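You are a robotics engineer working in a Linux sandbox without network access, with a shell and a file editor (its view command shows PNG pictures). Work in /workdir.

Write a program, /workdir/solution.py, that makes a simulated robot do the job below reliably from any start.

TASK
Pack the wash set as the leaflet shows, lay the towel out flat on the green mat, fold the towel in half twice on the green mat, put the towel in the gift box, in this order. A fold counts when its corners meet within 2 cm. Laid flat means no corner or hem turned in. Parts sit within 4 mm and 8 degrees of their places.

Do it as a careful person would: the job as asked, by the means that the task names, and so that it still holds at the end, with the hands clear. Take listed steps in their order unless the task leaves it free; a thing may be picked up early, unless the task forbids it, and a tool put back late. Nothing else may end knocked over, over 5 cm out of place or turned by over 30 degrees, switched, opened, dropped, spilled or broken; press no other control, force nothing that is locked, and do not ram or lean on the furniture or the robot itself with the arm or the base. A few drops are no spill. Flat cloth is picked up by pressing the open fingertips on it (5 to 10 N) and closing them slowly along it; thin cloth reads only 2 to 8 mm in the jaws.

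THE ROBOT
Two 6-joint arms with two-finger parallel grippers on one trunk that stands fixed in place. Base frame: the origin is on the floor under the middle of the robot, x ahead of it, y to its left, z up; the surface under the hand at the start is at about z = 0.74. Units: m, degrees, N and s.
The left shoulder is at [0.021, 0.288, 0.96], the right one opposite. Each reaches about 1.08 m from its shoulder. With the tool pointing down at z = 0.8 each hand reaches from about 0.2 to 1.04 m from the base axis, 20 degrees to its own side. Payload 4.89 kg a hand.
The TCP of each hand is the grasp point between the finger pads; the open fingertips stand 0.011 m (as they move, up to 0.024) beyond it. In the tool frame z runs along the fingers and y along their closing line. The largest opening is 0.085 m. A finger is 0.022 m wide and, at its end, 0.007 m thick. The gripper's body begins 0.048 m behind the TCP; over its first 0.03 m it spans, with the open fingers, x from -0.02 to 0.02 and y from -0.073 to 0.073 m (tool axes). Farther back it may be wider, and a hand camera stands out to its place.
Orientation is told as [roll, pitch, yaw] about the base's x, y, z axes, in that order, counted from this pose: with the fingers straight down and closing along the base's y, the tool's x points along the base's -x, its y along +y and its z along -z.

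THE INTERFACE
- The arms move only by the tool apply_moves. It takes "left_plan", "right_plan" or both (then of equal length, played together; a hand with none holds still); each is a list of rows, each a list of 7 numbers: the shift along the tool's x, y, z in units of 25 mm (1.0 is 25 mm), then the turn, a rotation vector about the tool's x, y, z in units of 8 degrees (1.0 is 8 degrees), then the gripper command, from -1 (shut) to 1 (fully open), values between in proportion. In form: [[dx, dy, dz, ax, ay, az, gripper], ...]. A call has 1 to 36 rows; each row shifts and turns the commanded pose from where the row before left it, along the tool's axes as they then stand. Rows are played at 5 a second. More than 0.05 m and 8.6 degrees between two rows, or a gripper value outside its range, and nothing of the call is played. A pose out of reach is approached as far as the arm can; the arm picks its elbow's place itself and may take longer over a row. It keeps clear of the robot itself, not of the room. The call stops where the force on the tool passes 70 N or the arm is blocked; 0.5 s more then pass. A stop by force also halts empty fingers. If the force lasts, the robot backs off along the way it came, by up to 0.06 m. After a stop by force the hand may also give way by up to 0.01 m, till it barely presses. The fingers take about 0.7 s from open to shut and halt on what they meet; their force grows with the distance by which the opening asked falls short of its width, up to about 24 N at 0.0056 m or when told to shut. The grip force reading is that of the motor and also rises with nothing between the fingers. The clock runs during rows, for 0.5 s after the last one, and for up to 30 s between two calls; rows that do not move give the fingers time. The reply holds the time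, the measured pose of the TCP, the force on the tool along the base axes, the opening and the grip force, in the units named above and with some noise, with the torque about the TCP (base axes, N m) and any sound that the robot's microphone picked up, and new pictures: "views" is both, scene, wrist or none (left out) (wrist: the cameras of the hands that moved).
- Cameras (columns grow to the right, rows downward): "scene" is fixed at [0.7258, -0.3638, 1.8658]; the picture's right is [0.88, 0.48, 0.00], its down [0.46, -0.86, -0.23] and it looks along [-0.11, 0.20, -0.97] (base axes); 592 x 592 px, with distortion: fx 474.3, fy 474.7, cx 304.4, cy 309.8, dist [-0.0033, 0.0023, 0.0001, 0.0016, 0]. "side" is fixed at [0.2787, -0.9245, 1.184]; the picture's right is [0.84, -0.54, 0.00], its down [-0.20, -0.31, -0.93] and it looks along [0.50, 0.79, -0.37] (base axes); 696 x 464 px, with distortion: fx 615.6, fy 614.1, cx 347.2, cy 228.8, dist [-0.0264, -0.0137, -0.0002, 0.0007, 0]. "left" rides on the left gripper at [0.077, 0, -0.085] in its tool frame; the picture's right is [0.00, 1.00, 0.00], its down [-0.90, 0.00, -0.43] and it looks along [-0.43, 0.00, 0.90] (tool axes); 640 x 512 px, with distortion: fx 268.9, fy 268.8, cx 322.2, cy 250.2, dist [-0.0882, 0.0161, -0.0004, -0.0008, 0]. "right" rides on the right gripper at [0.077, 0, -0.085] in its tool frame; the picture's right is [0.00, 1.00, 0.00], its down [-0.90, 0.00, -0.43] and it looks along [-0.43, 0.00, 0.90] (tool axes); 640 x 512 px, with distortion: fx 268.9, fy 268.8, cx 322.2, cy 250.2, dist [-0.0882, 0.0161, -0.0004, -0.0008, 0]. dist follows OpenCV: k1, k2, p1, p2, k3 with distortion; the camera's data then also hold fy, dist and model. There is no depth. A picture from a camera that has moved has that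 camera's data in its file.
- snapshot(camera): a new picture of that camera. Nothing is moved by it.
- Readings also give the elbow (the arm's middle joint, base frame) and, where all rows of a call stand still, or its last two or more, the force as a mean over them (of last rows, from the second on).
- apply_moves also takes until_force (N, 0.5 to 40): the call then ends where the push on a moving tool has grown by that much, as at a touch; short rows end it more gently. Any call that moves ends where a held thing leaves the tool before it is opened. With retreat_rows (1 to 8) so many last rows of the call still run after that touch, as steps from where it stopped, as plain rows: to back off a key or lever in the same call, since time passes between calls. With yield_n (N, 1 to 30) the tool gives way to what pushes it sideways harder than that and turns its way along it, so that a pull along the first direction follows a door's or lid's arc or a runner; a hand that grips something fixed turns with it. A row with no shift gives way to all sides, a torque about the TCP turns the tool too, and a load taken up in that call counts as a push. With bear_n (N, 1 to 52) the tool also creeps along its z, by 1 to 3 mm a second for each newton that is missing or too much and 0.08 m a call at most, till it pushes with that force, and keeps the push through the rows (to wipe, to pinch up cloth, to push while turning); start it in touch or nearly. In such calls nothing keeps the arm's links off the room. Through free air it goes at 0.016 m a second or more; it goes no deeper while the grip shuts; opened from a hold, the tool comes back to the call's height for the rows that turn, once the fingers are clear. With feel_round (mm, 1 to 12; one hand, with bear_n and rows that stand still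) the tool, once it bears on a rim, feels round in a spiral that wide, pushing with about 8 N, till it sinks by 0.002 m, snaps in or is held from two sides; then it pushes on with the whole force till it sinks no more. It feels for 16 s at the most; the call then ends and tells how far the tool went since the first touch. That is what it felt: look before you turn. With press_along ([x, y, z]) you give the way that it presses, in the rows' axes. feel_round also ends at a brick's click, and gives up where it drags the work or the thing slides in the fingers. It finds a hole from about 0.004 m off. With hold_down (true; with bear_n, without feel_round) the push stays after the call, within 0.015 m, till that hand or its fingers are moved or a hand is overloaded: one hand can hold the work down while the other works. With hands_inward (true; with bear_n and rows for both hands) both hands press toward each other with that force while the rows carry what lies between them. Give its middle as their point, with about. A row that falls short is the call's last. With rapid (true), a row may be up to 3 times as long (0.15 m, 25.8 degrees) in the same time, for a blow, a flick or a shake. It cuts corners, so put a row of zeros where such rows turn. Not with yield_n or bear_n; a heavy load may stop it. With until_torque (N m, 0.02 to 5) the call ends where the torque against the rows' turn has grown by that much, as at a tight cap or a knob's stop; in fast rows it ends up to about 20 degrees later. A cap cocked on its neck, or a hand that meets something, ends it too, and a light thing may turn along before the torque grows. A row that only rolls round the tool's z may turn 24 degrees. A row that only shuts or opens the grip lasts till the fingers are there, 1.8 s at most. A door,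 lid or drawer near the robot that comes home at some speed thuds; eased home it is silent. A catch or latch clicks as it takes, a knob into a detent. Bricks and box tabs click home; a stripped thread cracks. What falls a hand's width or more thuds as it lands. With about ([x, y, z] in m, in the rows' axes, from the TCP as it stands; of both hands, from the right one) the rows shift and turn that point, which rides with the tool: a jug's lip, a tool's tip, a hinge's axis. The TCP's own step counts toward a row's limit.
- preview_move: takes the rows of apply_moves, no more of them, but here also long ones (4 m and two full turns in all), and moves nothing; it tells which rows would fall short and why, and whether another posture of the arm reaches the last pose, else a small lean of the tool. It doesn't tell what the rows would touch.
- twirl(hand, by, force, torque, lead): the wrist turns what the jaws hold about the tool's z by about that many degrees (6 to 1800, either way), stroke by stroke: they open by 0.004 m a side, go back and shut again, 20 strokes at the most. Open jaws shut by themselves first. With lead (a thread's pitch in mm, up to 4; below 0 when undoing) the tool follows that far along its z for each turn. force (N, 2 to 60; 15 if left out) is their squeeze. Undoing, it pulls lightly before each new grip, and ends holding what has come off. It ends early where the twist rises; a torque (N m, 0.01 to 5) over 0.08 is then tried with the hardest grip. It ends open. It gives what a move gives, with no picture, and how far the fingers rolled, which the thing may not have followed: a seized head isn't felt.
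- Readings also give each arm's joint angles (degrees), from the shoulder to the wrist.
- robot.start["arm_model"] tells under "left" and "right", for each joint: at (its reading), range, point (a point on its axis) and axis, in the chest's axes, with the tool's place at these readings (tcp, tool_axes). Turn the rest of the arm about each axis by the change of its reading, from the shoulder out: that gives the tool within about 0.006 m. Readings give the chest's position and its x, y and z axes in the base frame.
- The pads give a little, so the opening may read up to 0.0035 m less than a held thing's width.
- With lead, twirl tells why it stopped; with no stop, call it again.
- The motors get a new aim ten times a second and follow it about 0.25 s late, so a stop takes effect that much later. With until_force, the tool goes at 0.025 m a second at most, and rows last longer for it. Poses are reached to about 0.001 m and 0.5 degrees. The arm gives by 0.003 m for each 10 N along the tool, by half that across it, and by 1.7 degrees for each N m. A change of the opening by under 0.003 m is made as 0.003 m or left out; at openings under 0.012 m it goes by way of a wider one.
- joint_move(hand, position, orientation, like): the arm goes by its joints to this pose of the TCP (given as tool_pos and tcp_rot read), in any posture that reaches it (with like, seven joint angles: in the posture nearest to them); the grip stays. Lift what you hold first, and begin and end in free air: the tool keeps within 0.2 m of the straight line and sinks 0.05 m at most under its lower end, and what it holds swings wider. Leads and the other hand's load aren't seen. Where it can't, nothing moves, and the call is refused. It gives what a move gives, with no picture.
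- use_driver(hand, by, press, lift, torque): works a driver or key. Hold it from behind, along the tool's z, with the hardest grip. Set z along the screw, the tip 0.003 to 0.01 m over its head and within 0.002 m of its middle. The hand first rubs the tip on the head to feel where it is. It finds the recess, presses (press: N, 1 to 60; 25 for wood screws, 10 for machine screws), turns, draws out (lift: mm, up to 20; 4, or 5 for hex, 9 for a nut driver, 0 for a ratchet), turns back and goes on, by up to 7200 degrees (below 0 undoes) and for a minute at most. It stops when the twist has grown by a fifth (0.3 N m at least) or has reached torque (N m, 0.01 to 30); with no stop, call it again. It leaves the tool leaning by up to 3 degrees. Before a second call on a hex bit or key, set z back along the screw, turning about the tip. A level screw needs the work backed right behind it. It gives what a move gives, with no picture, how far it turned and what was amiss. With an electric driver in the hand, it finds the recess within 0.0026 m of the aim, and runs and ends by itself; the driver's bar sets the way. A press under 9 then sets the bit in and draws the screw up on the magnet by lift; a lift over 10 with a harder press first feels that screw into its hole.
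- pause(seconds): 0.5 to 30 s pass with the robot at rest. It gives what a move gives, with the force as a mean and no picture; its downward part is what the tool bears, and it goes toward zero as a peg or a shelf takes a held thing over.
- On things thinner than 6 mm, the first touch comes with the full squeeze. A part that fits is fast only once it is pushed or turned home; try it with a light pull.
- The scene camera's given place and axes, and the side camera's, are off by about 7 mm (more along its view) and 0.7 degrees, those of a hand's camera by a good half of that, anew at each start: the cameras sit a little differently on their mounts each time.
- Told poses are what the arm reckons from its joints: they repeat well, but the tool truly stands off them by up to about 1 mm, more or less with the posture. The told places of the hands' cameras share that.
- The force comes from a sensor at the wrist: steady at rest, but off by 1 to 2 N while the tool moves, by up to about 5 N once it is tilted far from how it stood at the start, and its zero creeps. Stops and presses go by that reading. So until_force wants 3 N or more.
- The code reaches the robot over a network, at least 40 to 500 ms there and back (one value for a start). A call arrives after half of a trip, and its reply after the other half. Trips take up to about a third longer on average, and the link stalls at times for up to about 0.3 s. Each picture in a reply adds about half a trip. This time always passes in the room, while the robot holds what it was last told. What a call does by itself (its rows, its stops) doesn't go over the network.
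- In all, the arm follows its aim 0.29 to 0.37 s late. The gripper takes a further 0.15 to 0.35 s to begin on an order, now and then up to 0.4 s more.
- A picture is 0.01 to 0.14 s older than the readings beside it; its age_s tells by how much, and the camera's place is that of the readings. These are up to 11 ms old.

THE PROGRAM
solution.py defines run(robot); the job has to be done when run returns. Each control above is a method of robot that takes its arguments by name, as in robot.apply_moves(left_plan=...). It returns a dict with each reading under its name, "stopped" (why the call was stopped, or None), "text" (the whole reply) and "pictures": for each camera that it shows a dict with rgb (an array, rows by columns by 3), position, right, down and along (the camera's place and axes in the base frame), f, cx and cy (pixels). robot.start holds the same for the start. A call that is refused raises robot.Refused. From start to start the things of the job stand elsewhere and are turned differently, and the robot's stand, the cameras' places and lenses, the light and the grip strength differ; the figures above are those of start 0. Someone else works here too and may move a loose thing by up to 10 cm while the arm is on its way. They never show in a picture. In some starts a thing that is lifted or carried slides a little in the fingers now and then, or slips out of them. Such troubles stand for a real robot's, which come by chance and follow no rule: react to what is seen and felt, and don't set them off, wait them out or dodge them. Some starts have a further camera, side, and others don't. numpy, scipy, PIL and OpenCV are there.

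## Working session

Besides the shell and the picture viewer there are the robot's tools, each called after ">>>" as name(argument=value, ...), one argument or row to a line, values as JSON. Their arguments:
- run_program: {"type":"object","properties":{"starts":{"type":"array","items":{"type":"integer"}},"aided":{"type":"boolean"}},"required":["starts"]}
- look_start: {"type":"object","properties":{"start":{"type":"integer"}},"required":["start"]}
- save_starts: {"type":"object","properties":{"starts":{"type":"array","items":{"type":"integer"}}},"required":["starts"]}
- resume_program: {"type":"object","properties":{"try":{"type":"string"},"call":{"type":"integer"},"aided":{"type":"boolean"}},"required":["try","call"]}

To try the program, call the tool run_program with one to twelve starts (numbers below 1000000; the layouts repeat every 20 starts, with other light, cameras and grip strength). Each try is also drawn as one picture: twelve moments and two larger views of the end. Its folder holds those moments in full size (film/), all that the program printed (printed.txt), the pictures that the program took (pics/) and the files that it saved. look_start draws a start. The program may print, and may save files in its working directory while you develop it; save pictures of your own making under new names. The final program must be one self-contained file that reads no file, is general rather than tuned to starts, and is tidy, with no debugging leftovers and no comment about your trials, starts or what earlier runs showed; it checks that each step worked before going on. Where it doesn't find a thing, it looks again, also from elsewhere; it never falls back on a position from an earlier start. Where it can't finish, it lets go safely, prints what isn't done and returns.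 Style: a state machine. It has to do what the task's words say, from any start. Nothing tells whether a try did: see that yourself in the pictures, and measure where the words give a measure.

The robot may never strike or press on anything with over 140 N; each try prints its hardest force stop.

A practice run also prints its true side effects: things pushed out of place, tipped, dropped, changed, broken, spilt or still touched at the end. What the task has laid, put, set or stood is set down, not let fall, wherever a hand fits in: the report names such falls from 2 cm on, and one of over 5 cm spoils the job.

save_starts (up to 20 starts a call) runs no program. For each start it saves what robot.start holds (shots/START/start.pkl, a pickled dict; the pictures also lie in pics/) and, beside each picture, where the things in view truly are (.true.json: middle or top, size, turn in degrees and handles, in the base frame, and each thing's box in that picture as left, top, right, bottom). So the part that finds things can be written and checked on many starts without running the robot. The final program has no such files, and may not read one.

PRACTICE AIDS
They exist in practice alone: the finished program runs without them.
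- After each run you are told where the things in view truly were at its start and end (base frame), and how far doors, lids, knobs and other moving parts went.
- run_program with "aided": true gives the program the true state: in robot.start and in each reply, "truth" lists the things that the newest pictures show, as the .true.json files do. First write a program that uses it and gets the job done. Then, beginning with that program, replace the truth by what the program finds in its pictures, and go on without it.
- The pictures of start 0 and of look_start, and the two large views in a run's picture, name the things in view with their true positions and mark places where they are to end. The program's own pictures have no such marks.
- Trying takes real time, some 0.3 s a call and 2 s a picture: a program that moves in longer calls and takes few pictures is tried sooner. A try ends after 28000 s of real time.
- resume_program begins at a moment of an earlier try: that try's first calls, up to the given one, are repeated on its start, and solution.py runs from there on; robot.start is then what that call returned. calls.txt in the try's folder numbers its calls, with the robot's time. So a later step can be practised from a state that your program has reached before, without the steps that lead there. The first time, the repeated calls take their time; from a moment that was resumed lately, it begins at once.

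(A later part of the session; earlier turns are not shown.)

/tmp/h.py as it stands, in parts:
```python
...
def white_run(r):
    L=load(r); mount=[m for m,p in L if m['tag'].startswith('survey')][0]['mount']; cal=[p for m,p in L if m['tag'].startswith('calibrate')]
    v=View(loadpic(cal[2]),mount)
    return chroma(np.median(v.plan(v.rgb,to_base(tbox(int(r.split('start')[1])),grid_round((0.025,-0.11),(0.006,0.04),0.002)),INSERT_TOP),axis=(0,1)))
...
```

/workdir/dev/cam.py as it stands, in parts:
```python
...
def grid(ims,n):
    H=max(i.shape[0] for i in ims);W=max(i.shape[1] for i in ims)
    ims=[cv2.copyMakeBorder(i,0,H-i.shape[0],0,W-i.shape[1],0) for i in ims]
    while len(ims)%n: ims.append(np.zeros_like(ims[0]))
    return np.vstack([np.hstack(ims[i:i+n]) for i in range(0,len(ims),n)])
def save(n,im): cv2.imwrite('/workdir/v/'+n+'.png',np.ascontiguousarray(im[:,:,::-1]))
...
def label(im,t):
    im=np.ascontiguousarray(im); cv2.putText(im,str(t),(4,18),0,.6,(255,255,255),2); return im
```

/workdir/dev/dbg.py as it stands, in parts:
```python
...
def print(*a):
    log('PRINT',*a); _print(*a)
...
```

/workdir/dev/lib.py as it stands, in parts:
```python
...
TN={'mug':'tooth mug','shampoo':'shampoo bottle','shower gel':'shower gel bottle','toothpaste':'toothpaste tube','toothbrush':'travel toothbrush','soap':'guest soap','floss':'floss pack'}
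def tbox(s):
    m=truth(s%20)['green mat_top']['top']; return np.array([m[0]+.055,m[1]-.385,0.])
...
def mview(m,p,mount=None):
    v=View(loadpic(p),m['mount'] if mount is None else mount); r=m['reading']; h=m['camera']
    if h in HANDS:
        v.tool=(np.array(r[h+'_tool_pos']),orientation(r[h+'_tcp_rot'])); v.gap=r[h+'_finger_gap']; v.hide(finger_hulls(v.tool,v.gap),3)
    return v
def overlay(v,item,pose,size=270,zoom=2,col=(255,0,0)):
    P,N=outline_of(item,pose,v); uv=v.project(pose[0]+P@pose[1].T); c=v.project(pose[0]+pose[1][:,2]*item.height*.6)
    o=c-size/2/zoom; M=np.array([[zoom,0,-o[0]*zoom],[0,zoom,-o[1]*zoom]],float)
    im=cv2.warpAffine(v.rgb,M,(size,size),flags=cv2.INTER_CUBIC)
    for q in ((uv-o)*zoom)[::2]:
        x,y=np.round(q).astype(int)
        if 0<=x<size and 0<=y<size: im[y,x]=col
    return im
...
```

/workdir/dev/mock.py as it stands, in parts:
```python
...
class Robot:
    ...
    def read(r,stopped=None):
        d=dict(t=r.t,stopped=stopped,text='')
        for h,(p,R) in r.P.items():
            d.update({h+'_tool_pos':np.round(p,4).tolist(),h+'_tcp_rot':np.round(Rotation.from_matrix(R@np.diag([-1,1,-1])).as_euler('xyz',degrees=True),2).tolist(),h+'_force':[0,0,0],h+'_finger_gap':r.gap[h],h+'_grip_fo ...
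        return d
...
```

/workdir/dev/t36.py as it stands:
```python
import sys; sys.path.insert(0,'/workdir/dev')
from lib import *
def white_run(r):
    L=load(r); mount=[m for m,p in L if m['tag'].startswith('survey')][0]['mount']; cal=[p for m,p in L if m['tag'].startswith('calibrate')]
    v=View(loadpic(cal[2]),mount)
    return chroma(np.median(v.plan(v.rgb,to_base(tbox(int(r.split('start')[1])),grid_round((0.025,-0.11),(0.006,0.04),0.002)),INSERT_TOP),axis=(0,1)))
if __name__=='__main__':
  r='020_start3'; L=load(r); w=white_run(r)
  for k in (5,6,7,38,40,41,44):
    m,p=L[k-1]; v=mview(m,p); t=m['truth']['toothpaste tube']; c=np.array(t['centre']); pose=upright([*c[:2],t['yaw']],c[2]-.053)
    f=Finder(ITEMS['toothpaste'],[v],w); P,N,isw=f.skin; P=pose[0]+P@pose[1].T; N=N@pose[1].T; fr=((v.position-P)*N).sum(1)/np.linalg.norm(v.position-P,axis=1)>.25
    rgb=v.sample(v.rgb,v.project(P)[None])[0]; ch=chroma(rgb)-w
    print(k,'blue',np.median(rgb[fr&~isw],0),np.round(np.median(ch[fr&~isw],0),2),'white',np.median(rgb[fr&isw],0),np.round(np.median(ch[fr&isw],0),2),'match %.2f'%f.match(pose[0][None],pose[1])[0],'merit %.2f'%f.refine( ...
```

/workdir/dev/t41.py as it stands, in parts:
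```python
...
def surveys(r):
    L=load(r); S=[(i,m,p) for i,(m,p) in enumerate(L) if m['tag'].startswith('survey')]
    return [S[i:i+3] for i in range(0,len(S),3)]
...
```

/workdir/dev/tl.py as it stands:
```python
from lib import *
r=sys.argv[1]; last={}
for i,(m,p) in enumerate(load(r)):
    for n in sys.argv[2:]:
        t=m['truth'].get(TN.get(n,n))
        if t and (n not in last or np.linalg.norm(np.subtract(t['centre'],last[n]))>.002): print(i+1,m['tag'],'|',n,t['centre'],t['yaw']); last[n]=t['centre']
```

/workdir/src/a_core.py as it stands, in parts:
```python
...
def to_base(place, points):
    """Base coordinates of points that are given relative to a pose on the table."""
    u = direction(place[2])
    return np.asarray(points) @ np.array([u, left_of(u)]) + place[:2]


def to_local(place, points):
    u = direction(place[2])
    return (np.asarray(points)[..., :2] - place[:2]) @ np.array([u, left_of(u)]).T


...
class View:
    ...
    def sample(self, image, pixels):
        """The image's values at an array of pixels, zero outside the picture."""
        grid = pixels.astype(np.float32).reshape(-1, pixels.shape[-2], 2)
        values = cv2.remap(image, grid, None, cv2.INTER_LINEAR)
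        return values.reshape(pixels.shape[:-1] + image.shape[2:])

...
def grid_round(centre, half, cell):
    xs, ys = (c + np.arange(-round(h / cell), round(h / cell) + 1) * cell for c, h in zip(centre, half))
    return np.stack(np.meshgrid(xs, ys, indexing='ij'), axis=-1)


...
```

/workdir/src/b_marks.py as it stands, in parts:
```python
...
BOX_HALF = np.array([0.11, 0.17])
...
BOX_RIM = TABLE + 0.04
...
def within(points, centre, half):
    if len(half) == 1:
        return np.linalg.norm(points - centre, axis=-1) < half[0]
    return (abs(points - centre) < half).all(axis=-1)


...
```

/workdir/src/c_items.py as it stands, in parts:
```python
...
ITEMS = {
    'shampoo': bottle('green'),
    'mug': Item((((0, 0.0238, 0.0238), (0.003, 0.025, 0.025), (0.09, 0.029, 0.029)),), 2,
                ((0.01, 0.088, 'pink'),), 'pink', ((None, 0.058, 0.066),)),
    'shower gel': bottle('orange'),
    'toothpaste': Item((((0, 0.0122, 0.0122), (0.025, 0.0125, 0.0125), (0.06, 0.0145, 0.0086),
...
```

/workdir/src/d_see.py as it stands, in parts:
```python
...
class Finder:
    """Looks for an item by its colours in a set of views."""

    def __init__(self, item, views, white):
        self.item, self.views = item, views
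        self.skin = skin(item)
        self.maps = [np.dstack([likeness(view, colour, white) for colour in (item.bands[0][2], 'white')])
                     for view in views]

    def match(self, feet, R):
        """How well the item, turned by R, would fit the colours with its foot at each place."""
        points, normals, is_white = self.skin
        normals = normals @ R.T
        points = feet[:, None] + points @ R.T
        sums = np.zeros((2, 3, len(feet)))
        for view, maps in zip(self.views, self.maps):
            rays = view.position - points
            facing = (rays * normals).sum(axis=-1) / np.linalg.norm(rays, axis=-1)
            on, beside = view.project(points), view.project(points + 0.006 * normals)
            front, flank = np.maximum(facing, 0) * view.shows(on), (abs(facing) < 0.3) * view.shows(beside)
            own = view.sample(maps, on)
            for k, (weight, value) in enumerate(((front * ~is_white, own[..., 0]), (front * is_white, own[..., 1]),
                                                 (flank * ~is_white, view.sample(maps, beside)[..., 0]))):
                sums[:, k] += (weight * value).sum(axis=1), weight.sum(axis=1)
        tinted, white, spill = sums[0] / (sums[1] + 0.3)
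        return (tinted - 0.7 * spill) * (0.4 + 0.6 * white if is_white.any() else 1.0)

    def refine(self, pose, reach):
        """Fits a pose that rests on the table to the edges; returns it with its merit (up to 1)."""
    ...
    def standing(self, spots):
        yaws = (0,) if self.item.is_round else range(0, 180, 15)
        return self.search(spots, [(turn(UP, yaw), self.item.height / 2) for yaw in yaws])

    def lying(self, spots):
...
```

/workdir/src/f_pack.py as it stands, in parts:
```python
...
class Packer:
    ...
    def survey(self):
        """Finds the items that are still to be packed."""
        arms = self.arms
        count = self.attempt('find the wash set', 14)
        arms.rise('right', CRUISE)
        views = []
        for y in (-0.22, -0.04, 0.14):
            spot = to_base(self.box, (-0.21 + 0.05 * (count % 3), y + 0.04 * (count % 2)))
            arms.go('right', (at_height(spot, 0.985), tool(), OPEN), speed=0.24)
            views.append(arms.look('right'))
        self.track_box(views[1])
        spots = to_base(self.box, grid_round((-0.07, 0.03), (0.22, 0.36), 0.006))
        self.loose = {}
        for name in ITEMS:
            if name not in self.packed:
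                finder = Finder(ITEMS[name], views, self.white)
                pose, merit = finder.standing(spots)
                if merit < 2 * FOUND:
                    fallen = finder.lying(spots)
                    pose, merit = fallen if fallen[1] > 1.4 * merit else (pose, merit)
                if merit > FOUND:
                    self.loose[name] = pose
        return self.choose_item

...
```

>>> run_program(
  starts=[41,42,43,45,47,48,50,52,55,56,57,59],
  aided=true,
)

```text
start 41: the program ran to its end; ended at 739 s after 236 calls; force stops 0; side effects: none; picture: runs/021_start41/film.png
truly, at the start (base frame, m): tooth mug middle [0.572, -0.392, 0.785], turned -103.0 degrees; shampoo bottle middle [0.54, -0.22, 0.786], turned 53.0 degrees; shower gel bottle middle [0.577, -0.323, 0.786], turned 8.0 degrees; toothpaste tube middle [0.601, -0.193, 0.793], turned -7.0 degrees; travel toothbrush middle [0.633, -0.353, 0.797], turned -88.0 degrees; guest soap middle [0.609, -0.511, 0.773], turned 16.0 degrees; floss pack middle [0.622, -0.27, 0.769], turned -4.0 degrees; towel middle [0.742, 0.375, 0.758], its own corners [[0.744, 0.464, 0.744], [0.793, 0.35, 0.742], [0.681, 0.243, 0.745], [0.665, 0.439, 0.744]], 37% lying open; green mat top [0.72, 0.105, 0.742], turned -90.0 degrees; gift box top [0.775, -0.218, 0.744], turned -90.0 degrees; gift box middle [0.775, -0.28, 0.76], turned -90.0 degrees
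truly, at the end (base frame, m): tooth mug middle [0.845, -0.36, 0.789], turned -143.0 degrees; shampoo bottle middle [0.844, -0.424, 0.79], turned 51.0 degrees; shower gel bottle middle [0.769, -0.425, 0.79], turned -174.0 degrees; toothpaste tube middle [0.769, -0.343, 0.797], turned -90.0 degrees; travel toothbrush middle [0.634, -0.337, 0.75], turned -56.0 degrees; guest soap middle [0.609, -0.511, 0.773], turned 16.0 degrees; floss pack middle [0.621, -0.27, 0.769], turned -5.0 degrees; towel middle [0.742, 0.375, 0.758], its own corners [[0.744, 0.464, 0.744], [0.793, 0.35, 0.742], [0.681, 0.243, 0.745], [0.665, 0.439, 0.744]], 37% lying open; green mat top [0.72, 0.105, 0.742], turned -90.0 degrees; gift box top [0.778, -0.219, 0.744], turned -91.0 degrees
topple shower gel
topple toothbrush
Stopped: could not stand the toothbrush up. Not done: pack the toothbrush, pack the floss, pack the soap, lay the towel flat, fold the towel twice, put the towel in the gift box.
survey*11 choose_item*15 carry*6 insert*4 release*4 check_seat*4 find_clearing*8 pick_up*7

start 42: the program ran to its end; ended at 407 s after 155 calls; force stops 0; side effects: none; picture: runs/021_start42/film.png
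truly, at the start (base frame, m): tooth mug middle [0.671, -0.367, 0.785], turned 72.0 degrees; shampoo bottle middle [0.669, -0.066, 0.786], turned -80.0 degrees; shower gel bottle middle [0.66, -0.228, 0.786], turned -23.0 degrees; toothpaste tube middle [0.719, -0.14, 0.793], turned 104.0 degrees; travel toothbrush middle [0.694, -0.276, 0.797], turned -84.0 degrees; guest soap middle [0.649, -0.148, 0.773], turned -60.0 degrees; floss pack middle [0.722, -0.214, 0.769], turned -32.0 degrees; towel middle [0.802, 0.422, 0.759], its own corners [[0.814, 0.511, 0.744], [0.844, 0.391, 0.742], [0.729, 0.309, 0.745], [0.732, 0.508, 0.743]], 37% lying open; green mat top [0.82, 0.155, 0.742], turned -90.0 degrees; gift box top [0.875, -0.168, 0.744], turned -90.0 degrees
truly, at the end (base frame, m): tooth mug middle [0.943, -0.308, 0.789], turned 73.0 degrees; shampoo bottle middle [0.943, -0.373, 0.79], turned -126.0 degrees; shower gel bottle middle [0.868, -0.374, 0.79], turned -12.0 degrees; toothpaste tube middle [0.72, -0.182, 0.749], turned -147.0 degrees; travel toothbrush middle [0.646, -0.267, 0.748], turned 10.0 degrees; guest soap middle [0.649, -0.148, 0.773], turned -60.0 degrees; floss pack middle [0.715, -0.222, 0.769], turned -58.0 degrees; towel middle [0.802, 0.422, 0.759], its own corners [[0.814, 0.511, 0.744], [0.844, 0.391, 0.742], [0.729, 0.309, 0.745], [0.732, 0.508, 0.743]], 37% lying open; green mat top [0.82, 0.155, 0.742], turned -90.0 degrees; gift box top [0.875, -0.168, 0.744], turned -90.0 degrees
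topple shampoo
topple toothbrush
topple toothpaste
Stopped: the toothbrush is out of reach. Not done: pack the toothpaste, pack the toothbrush, pack the floss, pack the soap, lay the towel flat, fold the towel twice, put the towel in the gift box.
survey*5 take*6 carry*6 insert*3 release*3 check_seat*3 find_clearing*2 pick_up*2

start 43: the program ran to its end; ended at 641 s after 265 calls; force stops 0; side effects: none; picture: runs/021_start43/film.png
truly, at the start (base frame, m): tooth mug middle [0.508, -0.223, 0.785], turned 44.0 degrees; shampoo bottle middle [0.55, -0.039, 0.786], turned -28.0 degrees; shower gel bottle middle [0.571, -0.312, 0.786], turned -108.0 degrees; toothpaste tube middle [0.513, -0.37, 0.793], turned -112.0 degrees; travel toothbrush middle [0.506, -0.127, 0.797], turned -116.0 degrees; guest soap middle [0.721, -0.423, 0.773], turned 87.0 degrees; floss pack middle [0.547, -0.119, 0.769], turned -96.0 degrees; towel middle [0.605, 0.449, 0.758], its own corners [[0.61, 0.538, 0.744], [0.655, 0.422, 0.743], [0.535, 0.32, 0.745], [0.532, 0.512, 0.743]], 37% lying open; green mat top [0.67, 0.205, 0.742], turned -90.0 degrees; gift box top [0.725, -0.118, 0.744], turned -90.0 degrees; gift box middle [0.725, -0.18, 0.76], turned -90.0 degrees
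truly, at the end (base frame, m): tooth mug middle [0.793, -0.258, 0.789], turned 44.0 degrees; shampoo bottle middle [0.794, -0.323, 0.79], turned 73.0 degrees; shower gel bottle middle [0.717, -0.325, 0.79], turned -108.0 degrees; toothpaste tube middle [0.717, -0.241, 0.797], turned -91.0 degrees; travel toothbrush middle [0.718, -0.283, 0.801], turned -90.0 degrees; guest soap middle [0.651, -0.257, 0.777], turned 90.0 degrees; floss pack middle [0.651, -0.319, 0.773], turned -91.0 degrees; towel middle [0.605, 0.449, 0.758], its own corners [[0.61, 0.538, 0.744], [0.655, 0.422, 0.743], [0.535, 0.32, 0.745], [0.532, 0.512, 0.743]], 37% lying open; green mat top [0.67, 0.205, 0.742], turned -90.0 degrees; gift box top [0.725, -0.118, 0.744], turned -90.0 degrees; gift box middle [0.725, -0.18, 0.76], turned -90.0 degrees
topple shampoo
topple toothpaste
topple soap
survey*5 choose_item*12 approach*11 take*10 carry*10 find_clearing*3 pick_up*3 lay_aside*3 stand_up*3

start 45: the program ran to its end; ended at 714 s after 156 calls; force stops 0; side effects: none; picture: runs/021_start45/film.png
truly, at the start (base frame, m): tooth mug middle [0.623, -0.402, 0.785], turned -177.0 degrees; shampoo bottle middle [0.664, -0.189, 0.786], turned 11.0 degrees; shower gel bottle middle [0.744, -0.547, 0.786], turned -156.0 degrees; toothpaste tube middle [0.706, -0.131, 0.793], turned -45.0 degrees; travel toothbrush middle [0.686, -0.241, 0.797], turned -74.0 degrees; guest soap middle [0.661, -0.317, 0.773], turned -68.0 degrees; floss pack middle [0.713, -0.413, 0.769], turned -167.0 degrees; towel middle [0.786, 0.403, 0.759], its own corners [[0.785, 0.491, 0.744], [0.837, 0.38, 0.742], [0.737, 0.278, 0.745], [0.708, 0.461, 0.744]], 36% lying open; green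 mat top [0.82, 0.105, 0.742], turned -90.0 degrees; gift box top [0.875, -0.218, 0.744], turned -90.0 degrees; gift box middle [0.875, -0.28, 0.76], turned -90.0 degrees
truly, at the end (base frame, m): tooth mug middle [0.442, -0.276, 0.027], turned 23.0 degrees; shampoo bottle middle [0.944, -0.422, 0.79], turned 9.0 degrees; shower gel bottle middle [0.744, -0.547, 0.786], turned -156.0 degrees; toothpaste tube middle [0.758, -0.088, 0.751], turned -41.0 degrees; travel toothbrush middle [0.686, -0.241, 0.797], turned -74.0 degrees; guest soap middle [0.661, -0.317, 0.773], turned -68.0 degrees; floss pack middle [0.713, -0.413, 0.769], turned -167.0 degrees; towel middle [0.786, 0.403, 0.759], its own corners [[0.785, 0.491, 0.744], [0.837, 0.38, 0.742], [0.737, 0.278, 0.745], [0.708, 0.461, 0.744]], 36% lying open; green mat top [0.82, 0.105, 0.742], turned -90.0 degrees; gift box top [0.875, -0.218, 0.744], turned -90.0 degrees
topple shampoo
topple mug
Stopped: could not find the wash set. Not done: pack the mug, pack the shower gel, pack the toothpaste, pack the toothbrush, pack the floss, pack the soap, lay the towel flat, fold the towel twice, put the towel in the gift box.
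survey*15 choose_item*15 approach*3 take*3 carry*3 insert*1 release*1 check_seat*1

start 47: the program ran to its end; ended at 660 s after 277 calls; force stops 0; side effects: none; picture: runs/021_start47/film.png
truly, at the start (base frame, m): tooth mug middle [0.616, -0.329, 0.785], turned 85.0 degrees; shampoo bottle middle [0.601, -0.022, 0.786], turned 101.0 degrees; shower gel bottle middle [0.685, -0.39, 0.786], turned 63.0 degrees; toothpaste tube middle [0.624, -0.189, 0.793], turned -125.0 degrees; travel toothbrush middle [0.586, -0.135, 0.797], turned -113.0 degrees; guest soap middle [0.644, -0.086, 0.773], turned 86.0 degrees; floss pack middle [0.654, -0.023, 0.769], turned -61.0 degrees; towel middle [0.784, 0.523, 0.758], its own corners [[0.739, 0.604, 0.745], [0.835, 0.525, 0.742], [0.785, 0.388, 0.745], [0.68, 0.556, 0.743]], 36% lying open; green mat top [0.77, 0.205, 0.742], turned -90.0 degrees; gift box top [0.825, -0.118, 0.744], turned -90.0 degrees; gift box middle [0.825, -0.18, 0.76], turned -90.0 degrees
truly, at the end (base frame, m): tooth mug middle [0.892, -0.259, 0.789], turned 85.0 degrees; shampoo bottle middle [0.893, -0.323, 0.79], turned -161.0 degrees; shower gel bottle middle [0.817, -0.324, 0.79], turned -17.0 degrees; toothpaste tube middle [0.818, -0.241, 0.797], turned 91.0 degrees; travel toothbrush middle [0.816, -0.282, 0.801], turned -90.0 degrees; guest soap middle [0.751, -0.257, 0.777], turned 90.0 degrees; floss pack middle [0.751, -0.319, 0.773], turned -90.0 degrees; towel middle [0.784, 0.523, 0.758], its own corners [[0.739, 0.604, 0.745], [0.835, 0.525, 0.742], [0.785, 0.388, 0.745], [0.68, 0.556, 0.743]], 36% lying open; green mat top [0.77, 0.205, 0.742], turned -90.0 degrees; gift box top [0.825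, -0.118, 0.744], turned -90.0 degrees; gift box middle [0.825, -0.18, 0.76], turned -90.0 degrees
topple shampoo
topple shower gel
topple toothpaste
survey*5 choose_item*12 approach*11 take*10 carry*10 find_clearing*3 pick_up*3 lay_aside*3 stand_up*3

start 48: the program ran to its end; ended at 896 s after 250 calls; force stops 0; side effects: ws gel on the floor; picture: runs/021_start48/film.png
truly, at the start (base frame, m): tooth mug middle [0.761, -0.538, 0.785], turned 99.0 degrees; shampoo bottle middle [0.741, -0.417, 0.786], turned 61.0 degrees; shower gel bottle middle [0.675, -0.169, 0.786], turned 28.0 degrees; toothpaste tube middle [0.758, -0.309, 0.793], turned -45.0 degrees; travel toothbrush middle [0.738, -0.358, 0.797], turned -80.0 degrees; guest soap middle [0.754, -0.189, 0.773], turned -118.0 degrees; floss pack middle [0.688, -0.269, 0.769], turned -97.0 degrees; towel middle [0.915, 0.367, 0.757], its own corners [[0.931, 0.455, 0.743], [0.957, 0.333, 0.743], [0.829, 0.259, 0.743], [0.856, 0.445, 0.744]], 37% lying open; green mat top [0.87, 0.055, 0.742], turned -90.0 degrees; gift box top [0.925, -0.268, 0.744], turned -90.0 degrees
truly, at the end (base frame, m): tooth mug middle [0.993, -0.408, 0.789], turned 99.0 degrees; shampoo bottle middle [0.992, -0.472, 0.79], turned 27.0 degrees; shower gel bottle middle [0.128, -0.646, 0.016], turned -99.0 degrees; toothpaste tube middle [0.916, -0.391, 0.797], turned -90.0 degrees; travel toothbrush middle [0.917, -0.432, 0.801], turned -90.0 degrees; guest soap middle [0.754, -0.189, 0.773], turned -118.0 degrees; floss pack middle [0.688, -0.269, 0.769], turned -97.0 degrees; towel middle [0.915, 0.367, 0.757], its own corners [[0.931, 0.455, 0.743], [0.957, 0.333, 0.743], [0.829,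 0.259, 0.743], [0.856, 0.445, 0.744]], 37% lying open; green mat top [0.87, 0.055, 0.742], turned -90.0 degrees; gift box top [0.925, -0.268, 0.744], turned -90.0 degrees
topple shampoo
topple shower gel
topple toothpaste
Stopped: could not find the wash set. Not done: pack the shower gel, pack the floss, pack the soap, lay the towel flat, fold the towel twice, put the towel in the gift box.
survey*15 choose_item*18 approach*8 insert*4 release*4 check_seat*4 find_clearing*2 pick_up*2 lay_aside*2 stand_up*2

start 50: the program ran to its end; ended at 616 s after 263 calls; force stops 0; side effects: none; picture: runs/021_start50/film.png
truly, at the start (base frame, m): tooth mug middle [0.539, -0.594, 0.785], turned -151.0 degrees; shampoo bottle middle [0.568, -0.229, 0.786], turned -111.0 degrees; shower gel bottle middle [0.515, -0.516, 0.786], turned 114.0 degrees; toothpaste tube middle [0.565, -0.458, 0.793], turned 6.0 degrees; travel toothbrush middle [0.572, -0.418, 0.797], turned -90.0 degrees; guest soap middle [0.495, -0.367, 0.773], turned 89.0 degrees; floss pack middle [0.551, -0.332, 0.769], turned -15.0 degrees; towel middle [0.699, 0.331, 0.757], its own corners [[0.663, 0.415, 0.744], [0.757, 0.329, 0.742], [0.693, 0.193, 0.745], [0.588, 0.366, 0.744]], 37% lying open; green mat top [0.67, 0.005, 0.742], turned -90.0 degrees; gift box top [0.725, -0.318, 0.744], turned -90.0 degrees; gift box middle [0.725, -0.38, 0.76], turned -90.0 degrees
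truly, at the end (base frame, m): tooth mug middle [0.794, -0.458, 0.789], turned 173.0 degrees; shampoo bottle middle [0.793, -0.522, 0.79], turned 65.0 degrees; shower gel bottle middle [0.717, -0.525, 0.79], turned 19.0 degrees; toothpaste tube middle [0.717, -0.44, 0.797], turned 91.0 degrees; travel toothbrush middle [0.717, -0.483, 0.801], turned -90.0 degrees; guest soap middle [0.651, -0.456, 0.777], turned 90.0 degrees; floss pack middle [0.651, -0.519, 0.773], turned -90.0 degrees; towel middle [0.699, 0.331, 0.757], its own corners [[0.663, 0.415, 0.744], [0.757, 0.329, 0.742], [0.693, 0.193, 0.745], [0.588, 0.366, 0.744]], 37% lying open; green mat top [0.67, 0.005, 0.742], turned -90.0 degrees; gift box top [0.725, -0.318, 0.744], turned -90.0 degrees; gift box middle [0.725, -0.38, 0.76], turned -90.0 degrees
topple shampoo
topple mug
topple shower gel
survey*4 choose_item*11 approach*10 take*10 carry*10 find_clearing*3 pick_up*3 lay_aside*3 stand_up*3

start 52: the program ran to its end; ended at 795 s after 301 calls; force stops 0; side effects: none; picture: runs/021_start52/film.png
truly, at the start (base frame, m): tooth mug middle [0.515, -0.485, 0.785], turned 53.0 degrees; shampoo bottle middle [0.541, -0.285, 0.786], turned 13.0 degrees; shower gel bottle middle [0.53, -0.218, 0.786], turned -157.0 degrees; toothpaste tube middle [0.645, -0.541, 0.793], turned -22.0 degrees; travel toothbrush middle [0.561, -0.347, 0.797], turned -106.0 degrees; guest soap middle [0.539, -0.415, 0.773], turned 179.0 degrees; floss pack middle [0.51, -0.347, 0.769], turned -149.0 degrees; towel middle [0.652, 0.308, 0.758], its own corners [[0.646, 0.398, 0.744], [0.705, 0.29, 0.742], [0.589, 0.169, 0.745], [0.57, 0.365, 0.744]], 37% lying open; green mat top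 [0.67, 0.055, 0.742], turned -90.0 degrees; gift box top [0.725, -0.268, 0.744], turned -90.0 degrees; gift box middle [0.725, -0.33, 0.76], turned -90.0 degrees
truly, at the end (base frame, m): tooth mug middle [0.796, -0.406, 0.789], turned 52.0 degrees; shampoo bottle middle [0.796, -0.47, 0.79], turned -35.0 degrees; shower gel bottle middle [0.719, -0.471, 0.79], turned 126.0 degrees; toothpaste tube middle [0.72, -0.387, 0.797], turned 90.0 degrees; travel toothbrush middle [0.72, -0.428, 0.801], turned -90.0 degrees; guest soap middle [0.654, -0.403, 0.777], turned 90.0 degrees; floss pack middle [0.654, -0.465, 0.773], turned -90.0 degrees; towel middle [0.652, 0.308, 0.758], its own corners [[0.646, 0.398, 0.744], [0.705, 0.29, 0.742], [0.589, 0.169, 0.745], [0.57, 0.365, 0.744]], 37% lying open; green mat top [0.67, 0.055, 0.742], turned -90.0 degrees; gift box top [0.729, -0.265, 0.744], turned -91.0 degrees; gift box middle [0.729, -0.327, 0.76], turned -91.0 degrees; leaflet middle [1.009, -0.246, 0.873], turned -104.0 degrees
topple shampoo
topple shower gel
topple toothpaste
survey*6 choose_item*13 approach*11 take*10 carry*10 find_clearing*4 pick_up*4 lay_aside*4 stand_up*4

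start 55: the program ran to its end; ended at 712 s after 219 calls; force stops 0; side effects: none; picture: runs/021_start55/film.png
truly, at the start (base frame, m): tooth mug middle [0.767, -0.582, 0.785], turned -18.0 degrees; shampoo bottle middle [0.766, -0.21, 0.786], turned -46.0 degrees; shower gel bottle middle [0.693, -0.42, 0.786], turned 70.0 degrees; toothpaste tube middle [0.703, -0.264, 0.793], turned -3.0 degrees; travel toothbrush middle [0.76, -0.379, 0.797], turned -88.0 degrees; guest soap middle [0.757, -0.309, 0.773], turned -76.0 degrees; floss pack middle [0.704, -0.185, 0.769], turned -93.0 degrees; towel middle [0.805, 0.359, 0.758], its own corners [[0.779, 0.446, 0.745], [0.858, 0.348, 0.742], [0.777, 0.223, 0.745], [0.713, 0.405, 0.743]], 36% lying open; green mat top [0.87, 0.055, 0.742], turned -90.0 degrees; gift box top [0.925, -0.268, 0.744], turned -90.0 degrees; gift box middle [0.925, -0.33, 0.76], turned -90.0 degrees
truly, at the end (base frame, m): tooth mug middle [0.993, -0.408, 0.789], turned 12.0 degrees; shampoo bottle middle [0.993, -0.472, 0.79], turned -46.0 degrees; shower gel bottle middle [0.918, -0.474, 0.79], turned 45.0 degrees; toothpaste tube middle [0.918, -0.391, 0.797], turned -90.0 degrees; travel toothbrush middle [0.764, -0.346, 0.769], turned -73.0 degrees; guest soap middle [0.757, -0.309, 0.773], turned -76.0 degrees; floss pack middle [0.704, -0.185, 0.769], turned -93.0 degrees; towel middle [0.805, 0.359, 0.758], its own corners [[0.779, 0.446, 0.745], [0.858, 0.348, 0.742], [0.777, 0.223, 0.745], [0.713, 0.405, 0.743]], 36% lying open; green mat top [0.87, 0.055, 0.742], turned -90.0 degrees; gift box top [0.925, -0.268, 0.744], turned -90.0 degrees
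topple shower gel
Stopped: could not stand the toothbrush up. Not done: pack the toothbrush, pack the floss, pack the soap, lay the towel flat, fold the towel twice, put the towel in the gift box.
survey*11 choose_item*15 approach*5 take*5 carry*5 insert*4 release*4 check_seat*4 find_clearing*8 pick_up*7

start 56: the program ran to its end; ended at 637 s after 144 calls; force stops 0; side effects: none; picture: runs/021_start56/film.png
truly, at the start (base frame, m): tooth mug middle [0.55, -0.498, 0.785], turned 36.0 degrees; shampoo bottle middle [0.576, -0.127, 0.786], turned -149.0 degrees; shower gel bottle middle [0.547, -0.401, 0.786], turned 29.0 degrees; toothpaste tube middle [0.545, -0.267, 0.793], turned 180.0 degrees; travel toothbrush middle [0.485, -0.279, 0.797], turned -78.0 degrees; guest soap middle [0.511, -0.139, 0.773], turned 179.0 degrees; floss pack middle [0.537, -0.203, 0.769], turned 75.0 degrees; towel middle [0.685, 0.378, 0.758], its own corners [[0.651, 0.461, 0.745], [0.74, 0.37, 0.742], [0.677, 0.244, 0.745], [0.591, 0.413, 0.743]], 36% lying open; green mat top [0.67, 0.105, 0.742], turned -90.0 degrees; gift box top [0.725, -0.218, 0.744], turned -90.0 degrees; gift box middle [0.725, -0.28, 0.76], turned -90.0 degrees
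truly, at the end (base frame, m): tooth mug middle [-0.05, -0.496, 0.027], turned 84.0 degrees; shampoo bottle middle [0.794, -0.422, 0.79], turned -149.0 degrees; shower gel bottle middle [0.577, -0.396, 0.773], turned 25.0 degrees; toothpaste tube middle [0.545, -0.267, 0.793], turned 180.0 degrees; travel toothbrush middle [0.485, -0.279, 0.797], turned -78.0 degrees; guest soap middle [0.511, -0.139, 0.773], turned 179.0 degrees; floss pack middle [0.537, -0.203, 0.769], turned 75.0 degrees; towel middle [0.685, 0.378, 0.758], its own corners [[0.651, 0.461, 0.745], [0.74, 0.37, 0.742], [0.677, 0.244, 0.745], [0.591, 0.413, 0.743]], 36% lying open; green mat top [0.67, 0.105, 0.742], turned -90.0 degrees; gift box top [0.725, -0.218, 0.744], turned -90.0 degrees
topple mug
Stopped: could not find the wash set. Not done: pack the mug, pack the shower gel, pack the toothpaste, pack the toothbrush, pack the floss, pack the soap, lay the towel flat, fold the towel twice, put the towel in the gift box.
survey*15 choose_item*15 approach*2 take*2 carry*2 insert*1 release*1 check_seat*1

start 57: the program ran to its end; ended at 587 s after 121 calls; force stops 0; side effects: ws shampoo on the floor; picture: runs/021_start57/film.png
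truly, at the start (base frame, m): tooth mug middle [0.711, -0.363, 0.785], turned -103.0 degrees; shampoo bottle middle [0.606, -0.044, 0.786], turned 89.0 degrees; shower gel bottle middle [0.65, -0.266, 0.786], turned -64.0 degrees; toothpaste tube middle [0.708, -0.048, 0.793], turned -15.0 degrees; travel toothbrush middle [0.729, -0.119, 0.797], turned -94.0 degrees; guest soap middle [0.645, -0.14, 0.773], turned -131.0 degrees; floss pack middle [0.712, -0.174, 0.769], turned -56.0 degrees; towel middle [0.831, 0.468, 0.757], its own corners [[0.787, 0.55, 0.745], [0.888, 0.472, 0.742], [0.821, 0.318, 0.745], [0.72, 0.495, 0.744]], 39% lying open; green mat top [0.82, 0.205, 0.742], turned -90.0 degrees; gift box top [0.875, -0.118, 0.744], turned -90.0 degrees; gift box middle [0.875, -0.18, 0.76], turned -90.0 degrees
truly, at the end (base frame, m): tooth mug middle [0.943, -0.258, 0.789], turned -103.0 degrees; shampoo bottle middle [0.414, 0.05, 0.016], turned 57.0 degrees; shower gel bottle middle [0.65, -0.266, 0.786], turned -64.0 degrees; toothpaste tube middle [0.708, -0.048, 0.793], turned -15.0 degrees; travel toothbrush middle [0.729, -0.119, 0.797], turned -94.0 degrees; guest soap middle [0.645, -0.14, 0.773], turned -131.0 degrees; floss pack middle [0.712, -0.174, 0.769], turned -56.0 degrees; towel middle [0.831, 0.468, 0.757], its own corners [[0.787, 0.55, 0.745], [0.888, 0.472, 0.742], [0.821, 0.318, 0.745], [0.72, 0.495, 0.744]], 39% lying open; green mat top [0.82, 0.205, 0.742], turned -90.0 degrees; gift box top [0.875, -0.118, 0.744], turned -90.0 degrees
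topple shampoo
Stopped: could not find the wash set. Not done: pack the shampoo, pack the shower gel, pack the toothpaste, pack the toothbrush, pack the floss, pack the soap, lay the towel flat, fold the towel twice, put the towel in the gift box.
survey*15 choose_item*15 approach*2 take*2 carry*2 insert*1 release*1 check_seat*1

start 59: the program ran to its end; ended at 483 s after 153 calls; force stops 0; side effects: none; picture: runs/021_start59/film.png
truly, at the start (base frame, m): tooth mug middle [0.656, -0.285, 0.785], turned 76.0 degrees; shampoo bottle middle [0.653, -0.154, 0.786], turned -167.0 degrees; shower gel bottle middle [0.727, -0.462, 0.786], turned 48.0 degrees; toothpaste tube middle [0.727, -0.265, 0.793], turned -98.0 degrees; travel toothbrush middle [0.738, -0.343, 0.797], turned -85.0 degrees; guest soap middle [0.709, -0.4, 0.773], turned 11.0 degrees; floss pack middle [0.715, -0.152, 0.769], turned 22.0 degrees; towel middle [0.875, 0.393, 0.76], its own corners [[0.894, 0.478, 0.744], [0.908, 0.36, 0.742], [0.8, 0.292, 0.745], [0.818, 0.477, 0.743]], 34% lying open; green mat top [0.82, 0.105, 0.742], turned -90.0 degrees; gift box top [0.875, -0.218, 0.744], turned -90.0 degrees; gift box middle [0.875, -0.28, 0.76], turned -90.0 degrees
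truly, at the end (base frame, m): tooth mug middle [0.943, -0.358, 0.789], turned 36.0 degrees; shampoo bottle middle [0.944, -0.422, 0.79], turned -167.0 degrees; shower gel bottle middle [0.868, -0.425, 0.79], turned 48.0 degrees; toothpaste tube middle [0.717, -0.294, 0.756], turned -156.0 degrees; travel toothbrush middle [0.734, -0.317, 0.75], turned -34.0 degrees; guest soap middle [0.708, -0.409, 0.773], turned -4.0 degrees; floss pack middle [0.715, -0.152, 0.769], turned 22.0 degrees; towel middle [0.875, 0.393, 0.76], its own corners [[0.894, 0.478, 0.744], [0.908, 0.36, 0.742], [0.8, 0.292, 0.745], [0.818, 0.477, 0.743]], 34% lying open; green mat top [0.82, 0.105, 0.742], turned -90.0 degrees; gift box top [0.875, -0.218, 0.744], turned -90.0 degrees
topple toothbrush
topple toothpaste
Stopped: the toothbrush is out of reach. Not done: pack the toothpaste, pack the toothbrush, pack the floss, pack the soap, lay the towel flat, fold the towel twice, put the towel in the gift box.
survey*8 choose_item*11 approach*8 take*5 carry*5 insert*3 release*3 check_seat*3 find_clearing*3 pick_up*3
```

```bash
cd /workdir/dev; python3 rs.py 021_start41 021_start42 021_start55 021_start59 021_start52 2>&1 | cut -c1-200; python3 tl.py 021_start55 toothbrush 'shower gel'; python3 tl.py 021_start59 toothbrush toothpaste;  python3 tl.py 021_start42 toothbrush toothpaste floss
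```

```text
== 021_start41
 find_box calibrate
 survey s.32 s.30 s.27 L0.07 s.35 s.27 L0.22 s.35 s.32
 approach:shower gel g316 TOPPLE
 survey s.06 L0.34 s.35 s.23 L0.16 s.38 s.34
 approach:toothbrush g16 TOPPLE
 survey s.07 L0.33 s.20 L0.10 s.09 L0.12 s.38 s.43
 approach:toothpaste [seize]touch z=0.8699 !seize
 survey s.07 L0.35 s.35 s.09 L0.22 s.39 s.32
 find_clearing:shower gel pick_up #33@[0.556, -0.338, 0.756] g316 lay_aside stand_up #34 g316
 find_clearing:toothbrush pick_up #40@[0.634, -0.337, 0.75] !seize
 survey s.11 L0.17 s.36 s.40
 find_clearing:toothbrush pick_up #45@[0.634, -0.337, 0.75] [seize]touch z=0.7896 !seize
 survey s.09 L0.13 s.39 s.38
 survey s.09 L0.20 s.38 s.35
 find_clearing:toothbrush pick_up #53@[0.634, -0.337, 0.75] g067 !seize
 survey s.08 L0.17 s.36 s.34
 find_clearing:toothbrush pick_up #58@[0.634, -0.337, 0.75] !confirm
 survey s.08 L0.14 s.37 s.43
 find_clearing:toothbrush pick_up #63@[0.634, -0.337, 0.75] !confirm
 survey s.10 L0.24 s.39 s.31
 find_clearing:toothbrush pick_up #68@[0.634, -0.337, 0.75] [seize]touch z=0.7893 !seize
 survey s.12 L0.17 s.35 s.39
 find_clearing:toothbrush
== 021_start42
 find_box calibrate
 survey s.27 L0.07 s.34 s.34 s.47 s.26 L0.24 s.39 s.38
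 approach:shampoo g317 TOPPLE
 survey s.05 L0.34 s.34 s.35 s.41 s.34 s.38 s.32
 find_clearing:shampoo pick_up #17@[0.621, -0.077, 0.756] g317 lay_aside stand_up #18 g317
 approach:toothbrush g16 TOPPLE
 survey s.37 s.13 L0.18 s.39 s.31
 approach:toothpaste g085 TOPPLE
 survey s.14 L0.36 s.16 L0.26 s.40 s.42
 find_clearing:toothbrush pick_up #36@[0.646, -0.267, 0.748] [seize]touch z=0.79 !seize
 survey s.12 L0.34 s.18 L0.17 s.39 s.33
 approach:toothbrush
== 021_start55
 find_box calibrate
 survey s.33 s.28 s.28 s.33 s.30 s.29 s.35
 approach:shower gel g318 TOPPLE
 survey s.07 L0.39 s.30 s.10 L0.22 s.35 s.34
 find_clearing:shower gel pick_up #25@[0.708, -0.403, 0.756] g315 lay_aside stand_up #26 g315
 find_clearing:toothbrush pick_up #32@[0.766, -0.347, 0.769] [seize]touch z=0.7887 !seize
 survey s.08 L0.12 s.40 s.34
 survey s.09 L0.28 s.35 s.35
 find_clearing:toothbrush pick_up #40@[0.765, -0.347, 0.769] [seize]touch z=0.7892 !seize
 survey s.11 L0.22 s.42 s.30
 find_clearing:toothbrush pick_up #45@[0.765, -0.347, 0.769] [seize]touch z=0.7881 !seize
 survey s.07 L0.12 s.36 s.39
 survey s.09 L0.29 s.36 s.33
 find_clearing:toothbrush pick_up #53@[0.765, -0.347, 0.769] [seize]touch z=0.7892 !seize
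 survey s.10 L0.21 s.41 s.34
 find_clearing:toothbrush pick_up #58@[0.765, -0.347, 0.769] [seize]touch z=0.7891 !seize
 survey s.08 L0.12 s.40 s.34
 survey s.10 L0.27 s.34 s.35
 find_clearing:toothbrush pick_up #66@[0.764, -0.347, 0.769] [seize]touch z=0.7892 !seize
 survey s.11 L0.22 s.42 s.32
 find_clearing:toothbrush
== 021_start59
 find_box calibrate
 survey s.35 s.35 s.28 s.45 s.34 s.41 s.38
 approach:toothbrush
 survey s.46 s.33 s.36 s.41
 approach:toothbrush g16 TOPPLE
 survey s.39 s.12 L0.16 s.37 s.41
 approach:toothpaste g087 TOPPLE
 survey s.19 L0.48 s.18 L0.29 s.40 s.36
 find_clearing:toothbrush pick_up #33@[0.734, -0.317, 0.75] [seize]touch z=0.7885 !seize
 survey s.17 L0.49 s.15 L0.20 s.38 s.36
 approach:toothbrush !confirm
 survey s.19 L0.49 s.11 L0.17 s.40 s.40
 find_clearing:toothbrush pick_up #42@[0.734, -0.317, 0.75] [seize]touch z=0.7883 !seize
 survey s.19 L0.48 s.16 L0.27 s.40 s.35
 find_clearing:toothbrush pick_up #47@[0.734, -0.317, 0.75] [seize]touch z=0.7884 !seize
 survey s.18 L0.49 s.17 L0.20 s.36 s.37
 approach:toothbrush
== 021_start52
 find_box calibrate
 survey s.32 s.30 s.28 s.34 s.25 L0.21 s.39 s.36
 approach:shampoo g315 TOPPLE
 survey s.06 L0.39 s.30 s.31 s.36 s.29 s.40 s.36
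 find_clearing:shampoo pick_up #17@[0.567, -0.281, 0.756] g315 lay_aside stand_up #18 g315
 approach:shower gel g315 TOPPLE
 survey s.05 L0.34 s.31 s.29 s.36 s.36
 approach:toothbrush !confirm
 survey s.08 L0.32 s.37 s.30 s.38 s.32
 approach:toothpaste g087 TOPPLE
 survey s.05 L0.35 s.08 L0.35 s.40 s.34
 find_clearing:shower gel pick_up #40@[0.552, -0.233, 0.756] g315 lay_aside stand_up #41 g315
 find_clearing:toothpaste pick_up #47@[0.622, -0.517, 0.754] g253 lay_aside stand_up #48 g319 g319 !seize
 survey s.13 L0.42 s.37 s.34
 find_clearing:toothpaste pick_up #53@[0.537, -0.15, 0.749] g3 lay_aside stand_up #54 g315
 approach:toothpaste g091 insert check_seat 0.06 0.21
 approach:soap g511 insert check_seat 0.27 <lambda>
1 calibrate None | toothbrush [0.76, -0.379, 0.797] -88.0
1 calibrate None | shower gel [0.693, -0.42, 0.786] 70.0
17 survey shower gel | toothbrush [0.766, -0.347, 0.769] -74.0
17 survey shower gel | shower gel [0.708, -0.403, 0.756] 114.0
26 stand_up shower gel | shower gel [0.756, -0.062, 0.758] -153.0
27 approach shower gel | shower gel [0.727, -0.49, 0.786] 45.0
28 carry shower gel | shower gel [0.858, -0.475, 0.913] 45.0
29 carry shower gel | shower gel [0.918, -0.474, 0.852] 45.0
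30 check_seat shower gel | shower gel [0.918, -0.474, 0.79] 45.0
59 survey toothbrush | toothbrush [0.764, -0.347, 0.769] -73.0
1 calibrate None | toothbrush [0.738, -0.343, 0.797] -85.0
1 calibrate None | toothpaste [0.727, -0.265, 0.793] -98.0
25 survey toothbrush | toothbrush [0.734, -0.316, 0.75] -61.0
25 survey toothbrush | toothpaste [0.72, -0.262, 0.793] -94.0
29 survey toothpaste | toothpaste [0.717, -0.294, 0.756] -156.0
1 calibrate None | toothbrush [0.694, -0.276, 0.797] -84.0
1 calibrate None | toothpaste [0.719, -0.14, 0.793] 104.0
1 calibrate None | floss [0.722, -0.214, 0.769] -32.0
28 survey toothbrush | toothbrush [0.646, -0.267, 0.748] 10.0
32 survey toothpaste | toothpaste [0.72, -0.182, 0.749] -147.0
32 survey toothpaste | floss [0.715, -0.222, 0.769] -58.0
```

```bash
cd /workdir; python3 - <<'EOF'
def sub(f,a,b):
    s=open(f).read(); assert s.count(a)==1,(f,a,s.count(a)); open(f,'w').write(s.replace(a,b))
D='src/d_see.py'; F='src/f_pack.py'
sub(D,'''    """Looks for an item by its colours in a set of views."""

    def __init__(self, item, views, white):
        self.item, self.views = item, views
''','''    """Looks for an item by its colours in a set of views; if a box's pose is given, only outside it."""

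    def __init__(self, item, views, white, box=None):
        self.item, self.views, self.box = item, views, box
''')
sub(D,'''        tinted, white, spill = sums[0] / (sums[1] + 0.3)
        return (tinted - 0.7 * spill) * (0.4 + 0.6 * white if is_white.any() else 1.0)
''','''        tinted, white, spill = sums[0] / (sums[1] + 0.3)
        outside = self.box is None or ~within(to_local(self.box, points), (0, 0), BOX_HALF - 0.002).any(axis=1)
        return outside * (tinted - 0.7 * spill) * (0.4 + 0.6 * white if is_white.any() else 1.0)
''')
sub(F,"""                finder = Finder(ITEMS[name], views, self.white)
""","""                finder = Finder(ITEMS[name], views, self.white, self.box if name in known else None)
""")
sub(F,"""        self.loose = {}
        for name in ITEMS:""","""        known, self.loose = self.loose if count % 2 else ITEMS, {}
        for name in ITEMS:""")
EOF
cd dev; cat > t43.py <<'EOF'
from t41 import *
def job3(a):
    r,k,n=a; S=surveys(r)[k]; V=[mview(m,p) for _,m,p in S]; box=tbox(int(r.split('start')[1])); t=S[2][1]['truth'][TN[n]]
    spots=to_base(box,grid_round((-0.07,0.03),(0.22,0.36),0.006)); f=Finder(ITEMS[n],V,white_run(r),box)
    a=f.standing(spots); b=f.lying(spots); h=ITEMS[n].height/2
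    e=[1000*np.linalg.norm((q[0][0]+q[0][1][:,2]*h-t['centre'])[:2]) for q in(a,b)]
    return r,k,n,t['tilt'],a[1],b[1],e,[overlay(V[np.argmin([np.linalg.norm(v.position[1]-t['centre'][1]) for v in V])],f.item,b[0],200,1.2)]
if __name__=='__main__':
  J=[(r,k,'toothbrush') for r,ks in (('020_start10',(4,5)),('020_start14',(2,)),('021_start41',(0,2,3,4)),('021_start42',(0,2,3,4)),('021_start55',(1,2)),('021_start59',(2,3,4)),('021_start52',(0,2))) for k in ks]
  ims=[]
  for o in Pool(2).map(job3,J):
    print(*o[:4],'stand %.2f lie %.2f'%o[4:6],np.round(o[6])); ims+=[label(i,o[0][9:]+' %.2f'%o[5]) for i in o[7]]
  save('a',grid(ims,6))
EOF
time python3 t43.py
```

```text
020_start10 4 toothbrush 90 stand 0.14 lie 0.27 [302.   2.]
020_start10 5 toothbrush 90 stand 0.11 lie 0.24 [285.   2.]
020_start14 2 toothbrush 90 stand 0.09 lie 0.14 [348. 290.]
021_start41 0 toothbrush 0 stand 0.27 lie 0.11 [  1. 280.]
021_start41 2 toothbrush 90 stand 0.10 lie 0.13 [  9. 253.]
021_start41 3 toothbrush 90 stand 0.10 lie 0.30 [15.  2.]
021_start41 4 toothbrush 90 stand 0.08 lie 0.11 [301. 263.]
021_start42 0 toothbrush 0 stand 0.27 lie 0.17 [  1. 312.]
021_start42 2 toothbrush 90 stand 0.11 lie 0.12 [413. 374.]
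021_start42 3 toothbrush 90 stand 0.13 lie 0.33 [419.   2.]
021_start42 4 toothbrush 90 stand 0.18 lie 0.12 [413. 312.]
021_start55 1 toothbrush 69 stand 0.09 lie 0.13 [ 18. 288.]
021_start55 2 toothbrush 69 stand 0.06 lie 0.13 [ 28. 308.]
021_start59 2 toothbrush 90 stand 0.12 lie 0.12 [335. 335.]
021_start59 3 toothbrush 90 stand 0.19 lie 0.14 [320. 329.]
021_start59 4 toothbrush 90 stand 0.15 lie 0.13 [314. 329.]
021_start52 0 toothbrush 0 stand 0.26 lie 0.16 [  1. 299.]
021_start52 2 toothbrush 0 stand 0.30 lie 0.15 [  1. 266.]
real	8m35.176s
user	15m56.586s
sys	0m52.349s
```

View /workdir/v/a.png

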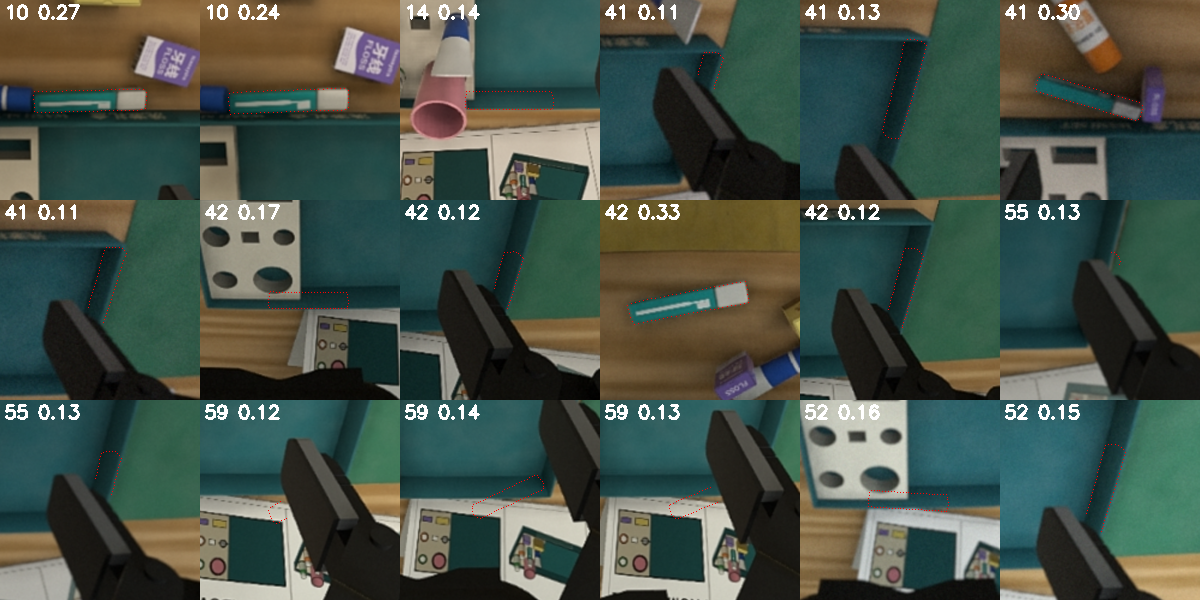

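```bash
cd /workdir; python3 - <<'EOF'
def sub(f,a,b):
    s=open(f).read(); assert s.count(a)==1,(f,a,s.count(a)); open(f,'w').write(s.replace(a,b))
D='src/d_see.py'; F='src/f_pack.py'
sub(D,'''        outside = self.box is None or ~within(to_local(self.box, points), (0, 0), BOX_HALF - 0.002).any(axis=1)
        return outside * (tinted''','''        return (tinted''')
sub(D,'''            own = view.sample(maps, on)
''','''            own = view.sample(maps, on)
            if self.box is not None:
                at_rim = points + rays * np.maximum(BOX_RIM - points[..., 2:], 0) / rays[..., 2:]
                own[within(to_local(self.box, at_rim), (0, 0), BOX_HALF)] = 0
''')
EOF
cd dev; sed -i "s/J=\[(r,k,'toothbrush') for r,ks in .* for k in ks\]/J=[(r,k,'toothbrush') for r,ks in (('020_start10',(4,)),('020_start14',(2,)),('021_start41',(0,2,4)),('021_start42',(2,4)),('021_start55',(1,2)),('021_start59',(2,3,4))) for k in ks]/" t43.py; time python3 t43.py
```

```text
020_start10 4 toothbrush 90 stand 0.14 lie 0.27 [302.   2.]
020_start14 2 toothbrush 90 stand 0.05 lie 0.31 [44.  1.]
021_start41 0 toothbrush 0 stand 0.25 lie 0.22 [ 1. 56.]
021_start41 2 toothbrush 90 stand 0.10 lie 0.26 [9. 1.]
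021_start41 4 toothbrush 90 stand 0.07 lie 0.28 [45.  1.]
021_start42 2 toothbrush 90 stand 0.11 lie 0.31 [413.   1.]
021_start42 4 toothbrush 90 stand 0.18 lie 0.32 [413.   2.]
021_start55 1 toothbrush 69 stand 0.09 lie 0.21 [18. 80.]
021_start55 2 toothbrush 69 stand 0.06 lie 0.15 [28.  5.]
021_start59 2 toothbrush 90 stand 0.12 lie 0.31 [335.   1.]
021_start59 3 toothbrush 90 stand 0.19 lie 0.30 [320.  85.]
021_start59 4 toothbrush 90 stand 0.15 lie 0.26 [314.  82.]
real	6m47.784s
user	12m16.387s
sys	0m39.982s
```

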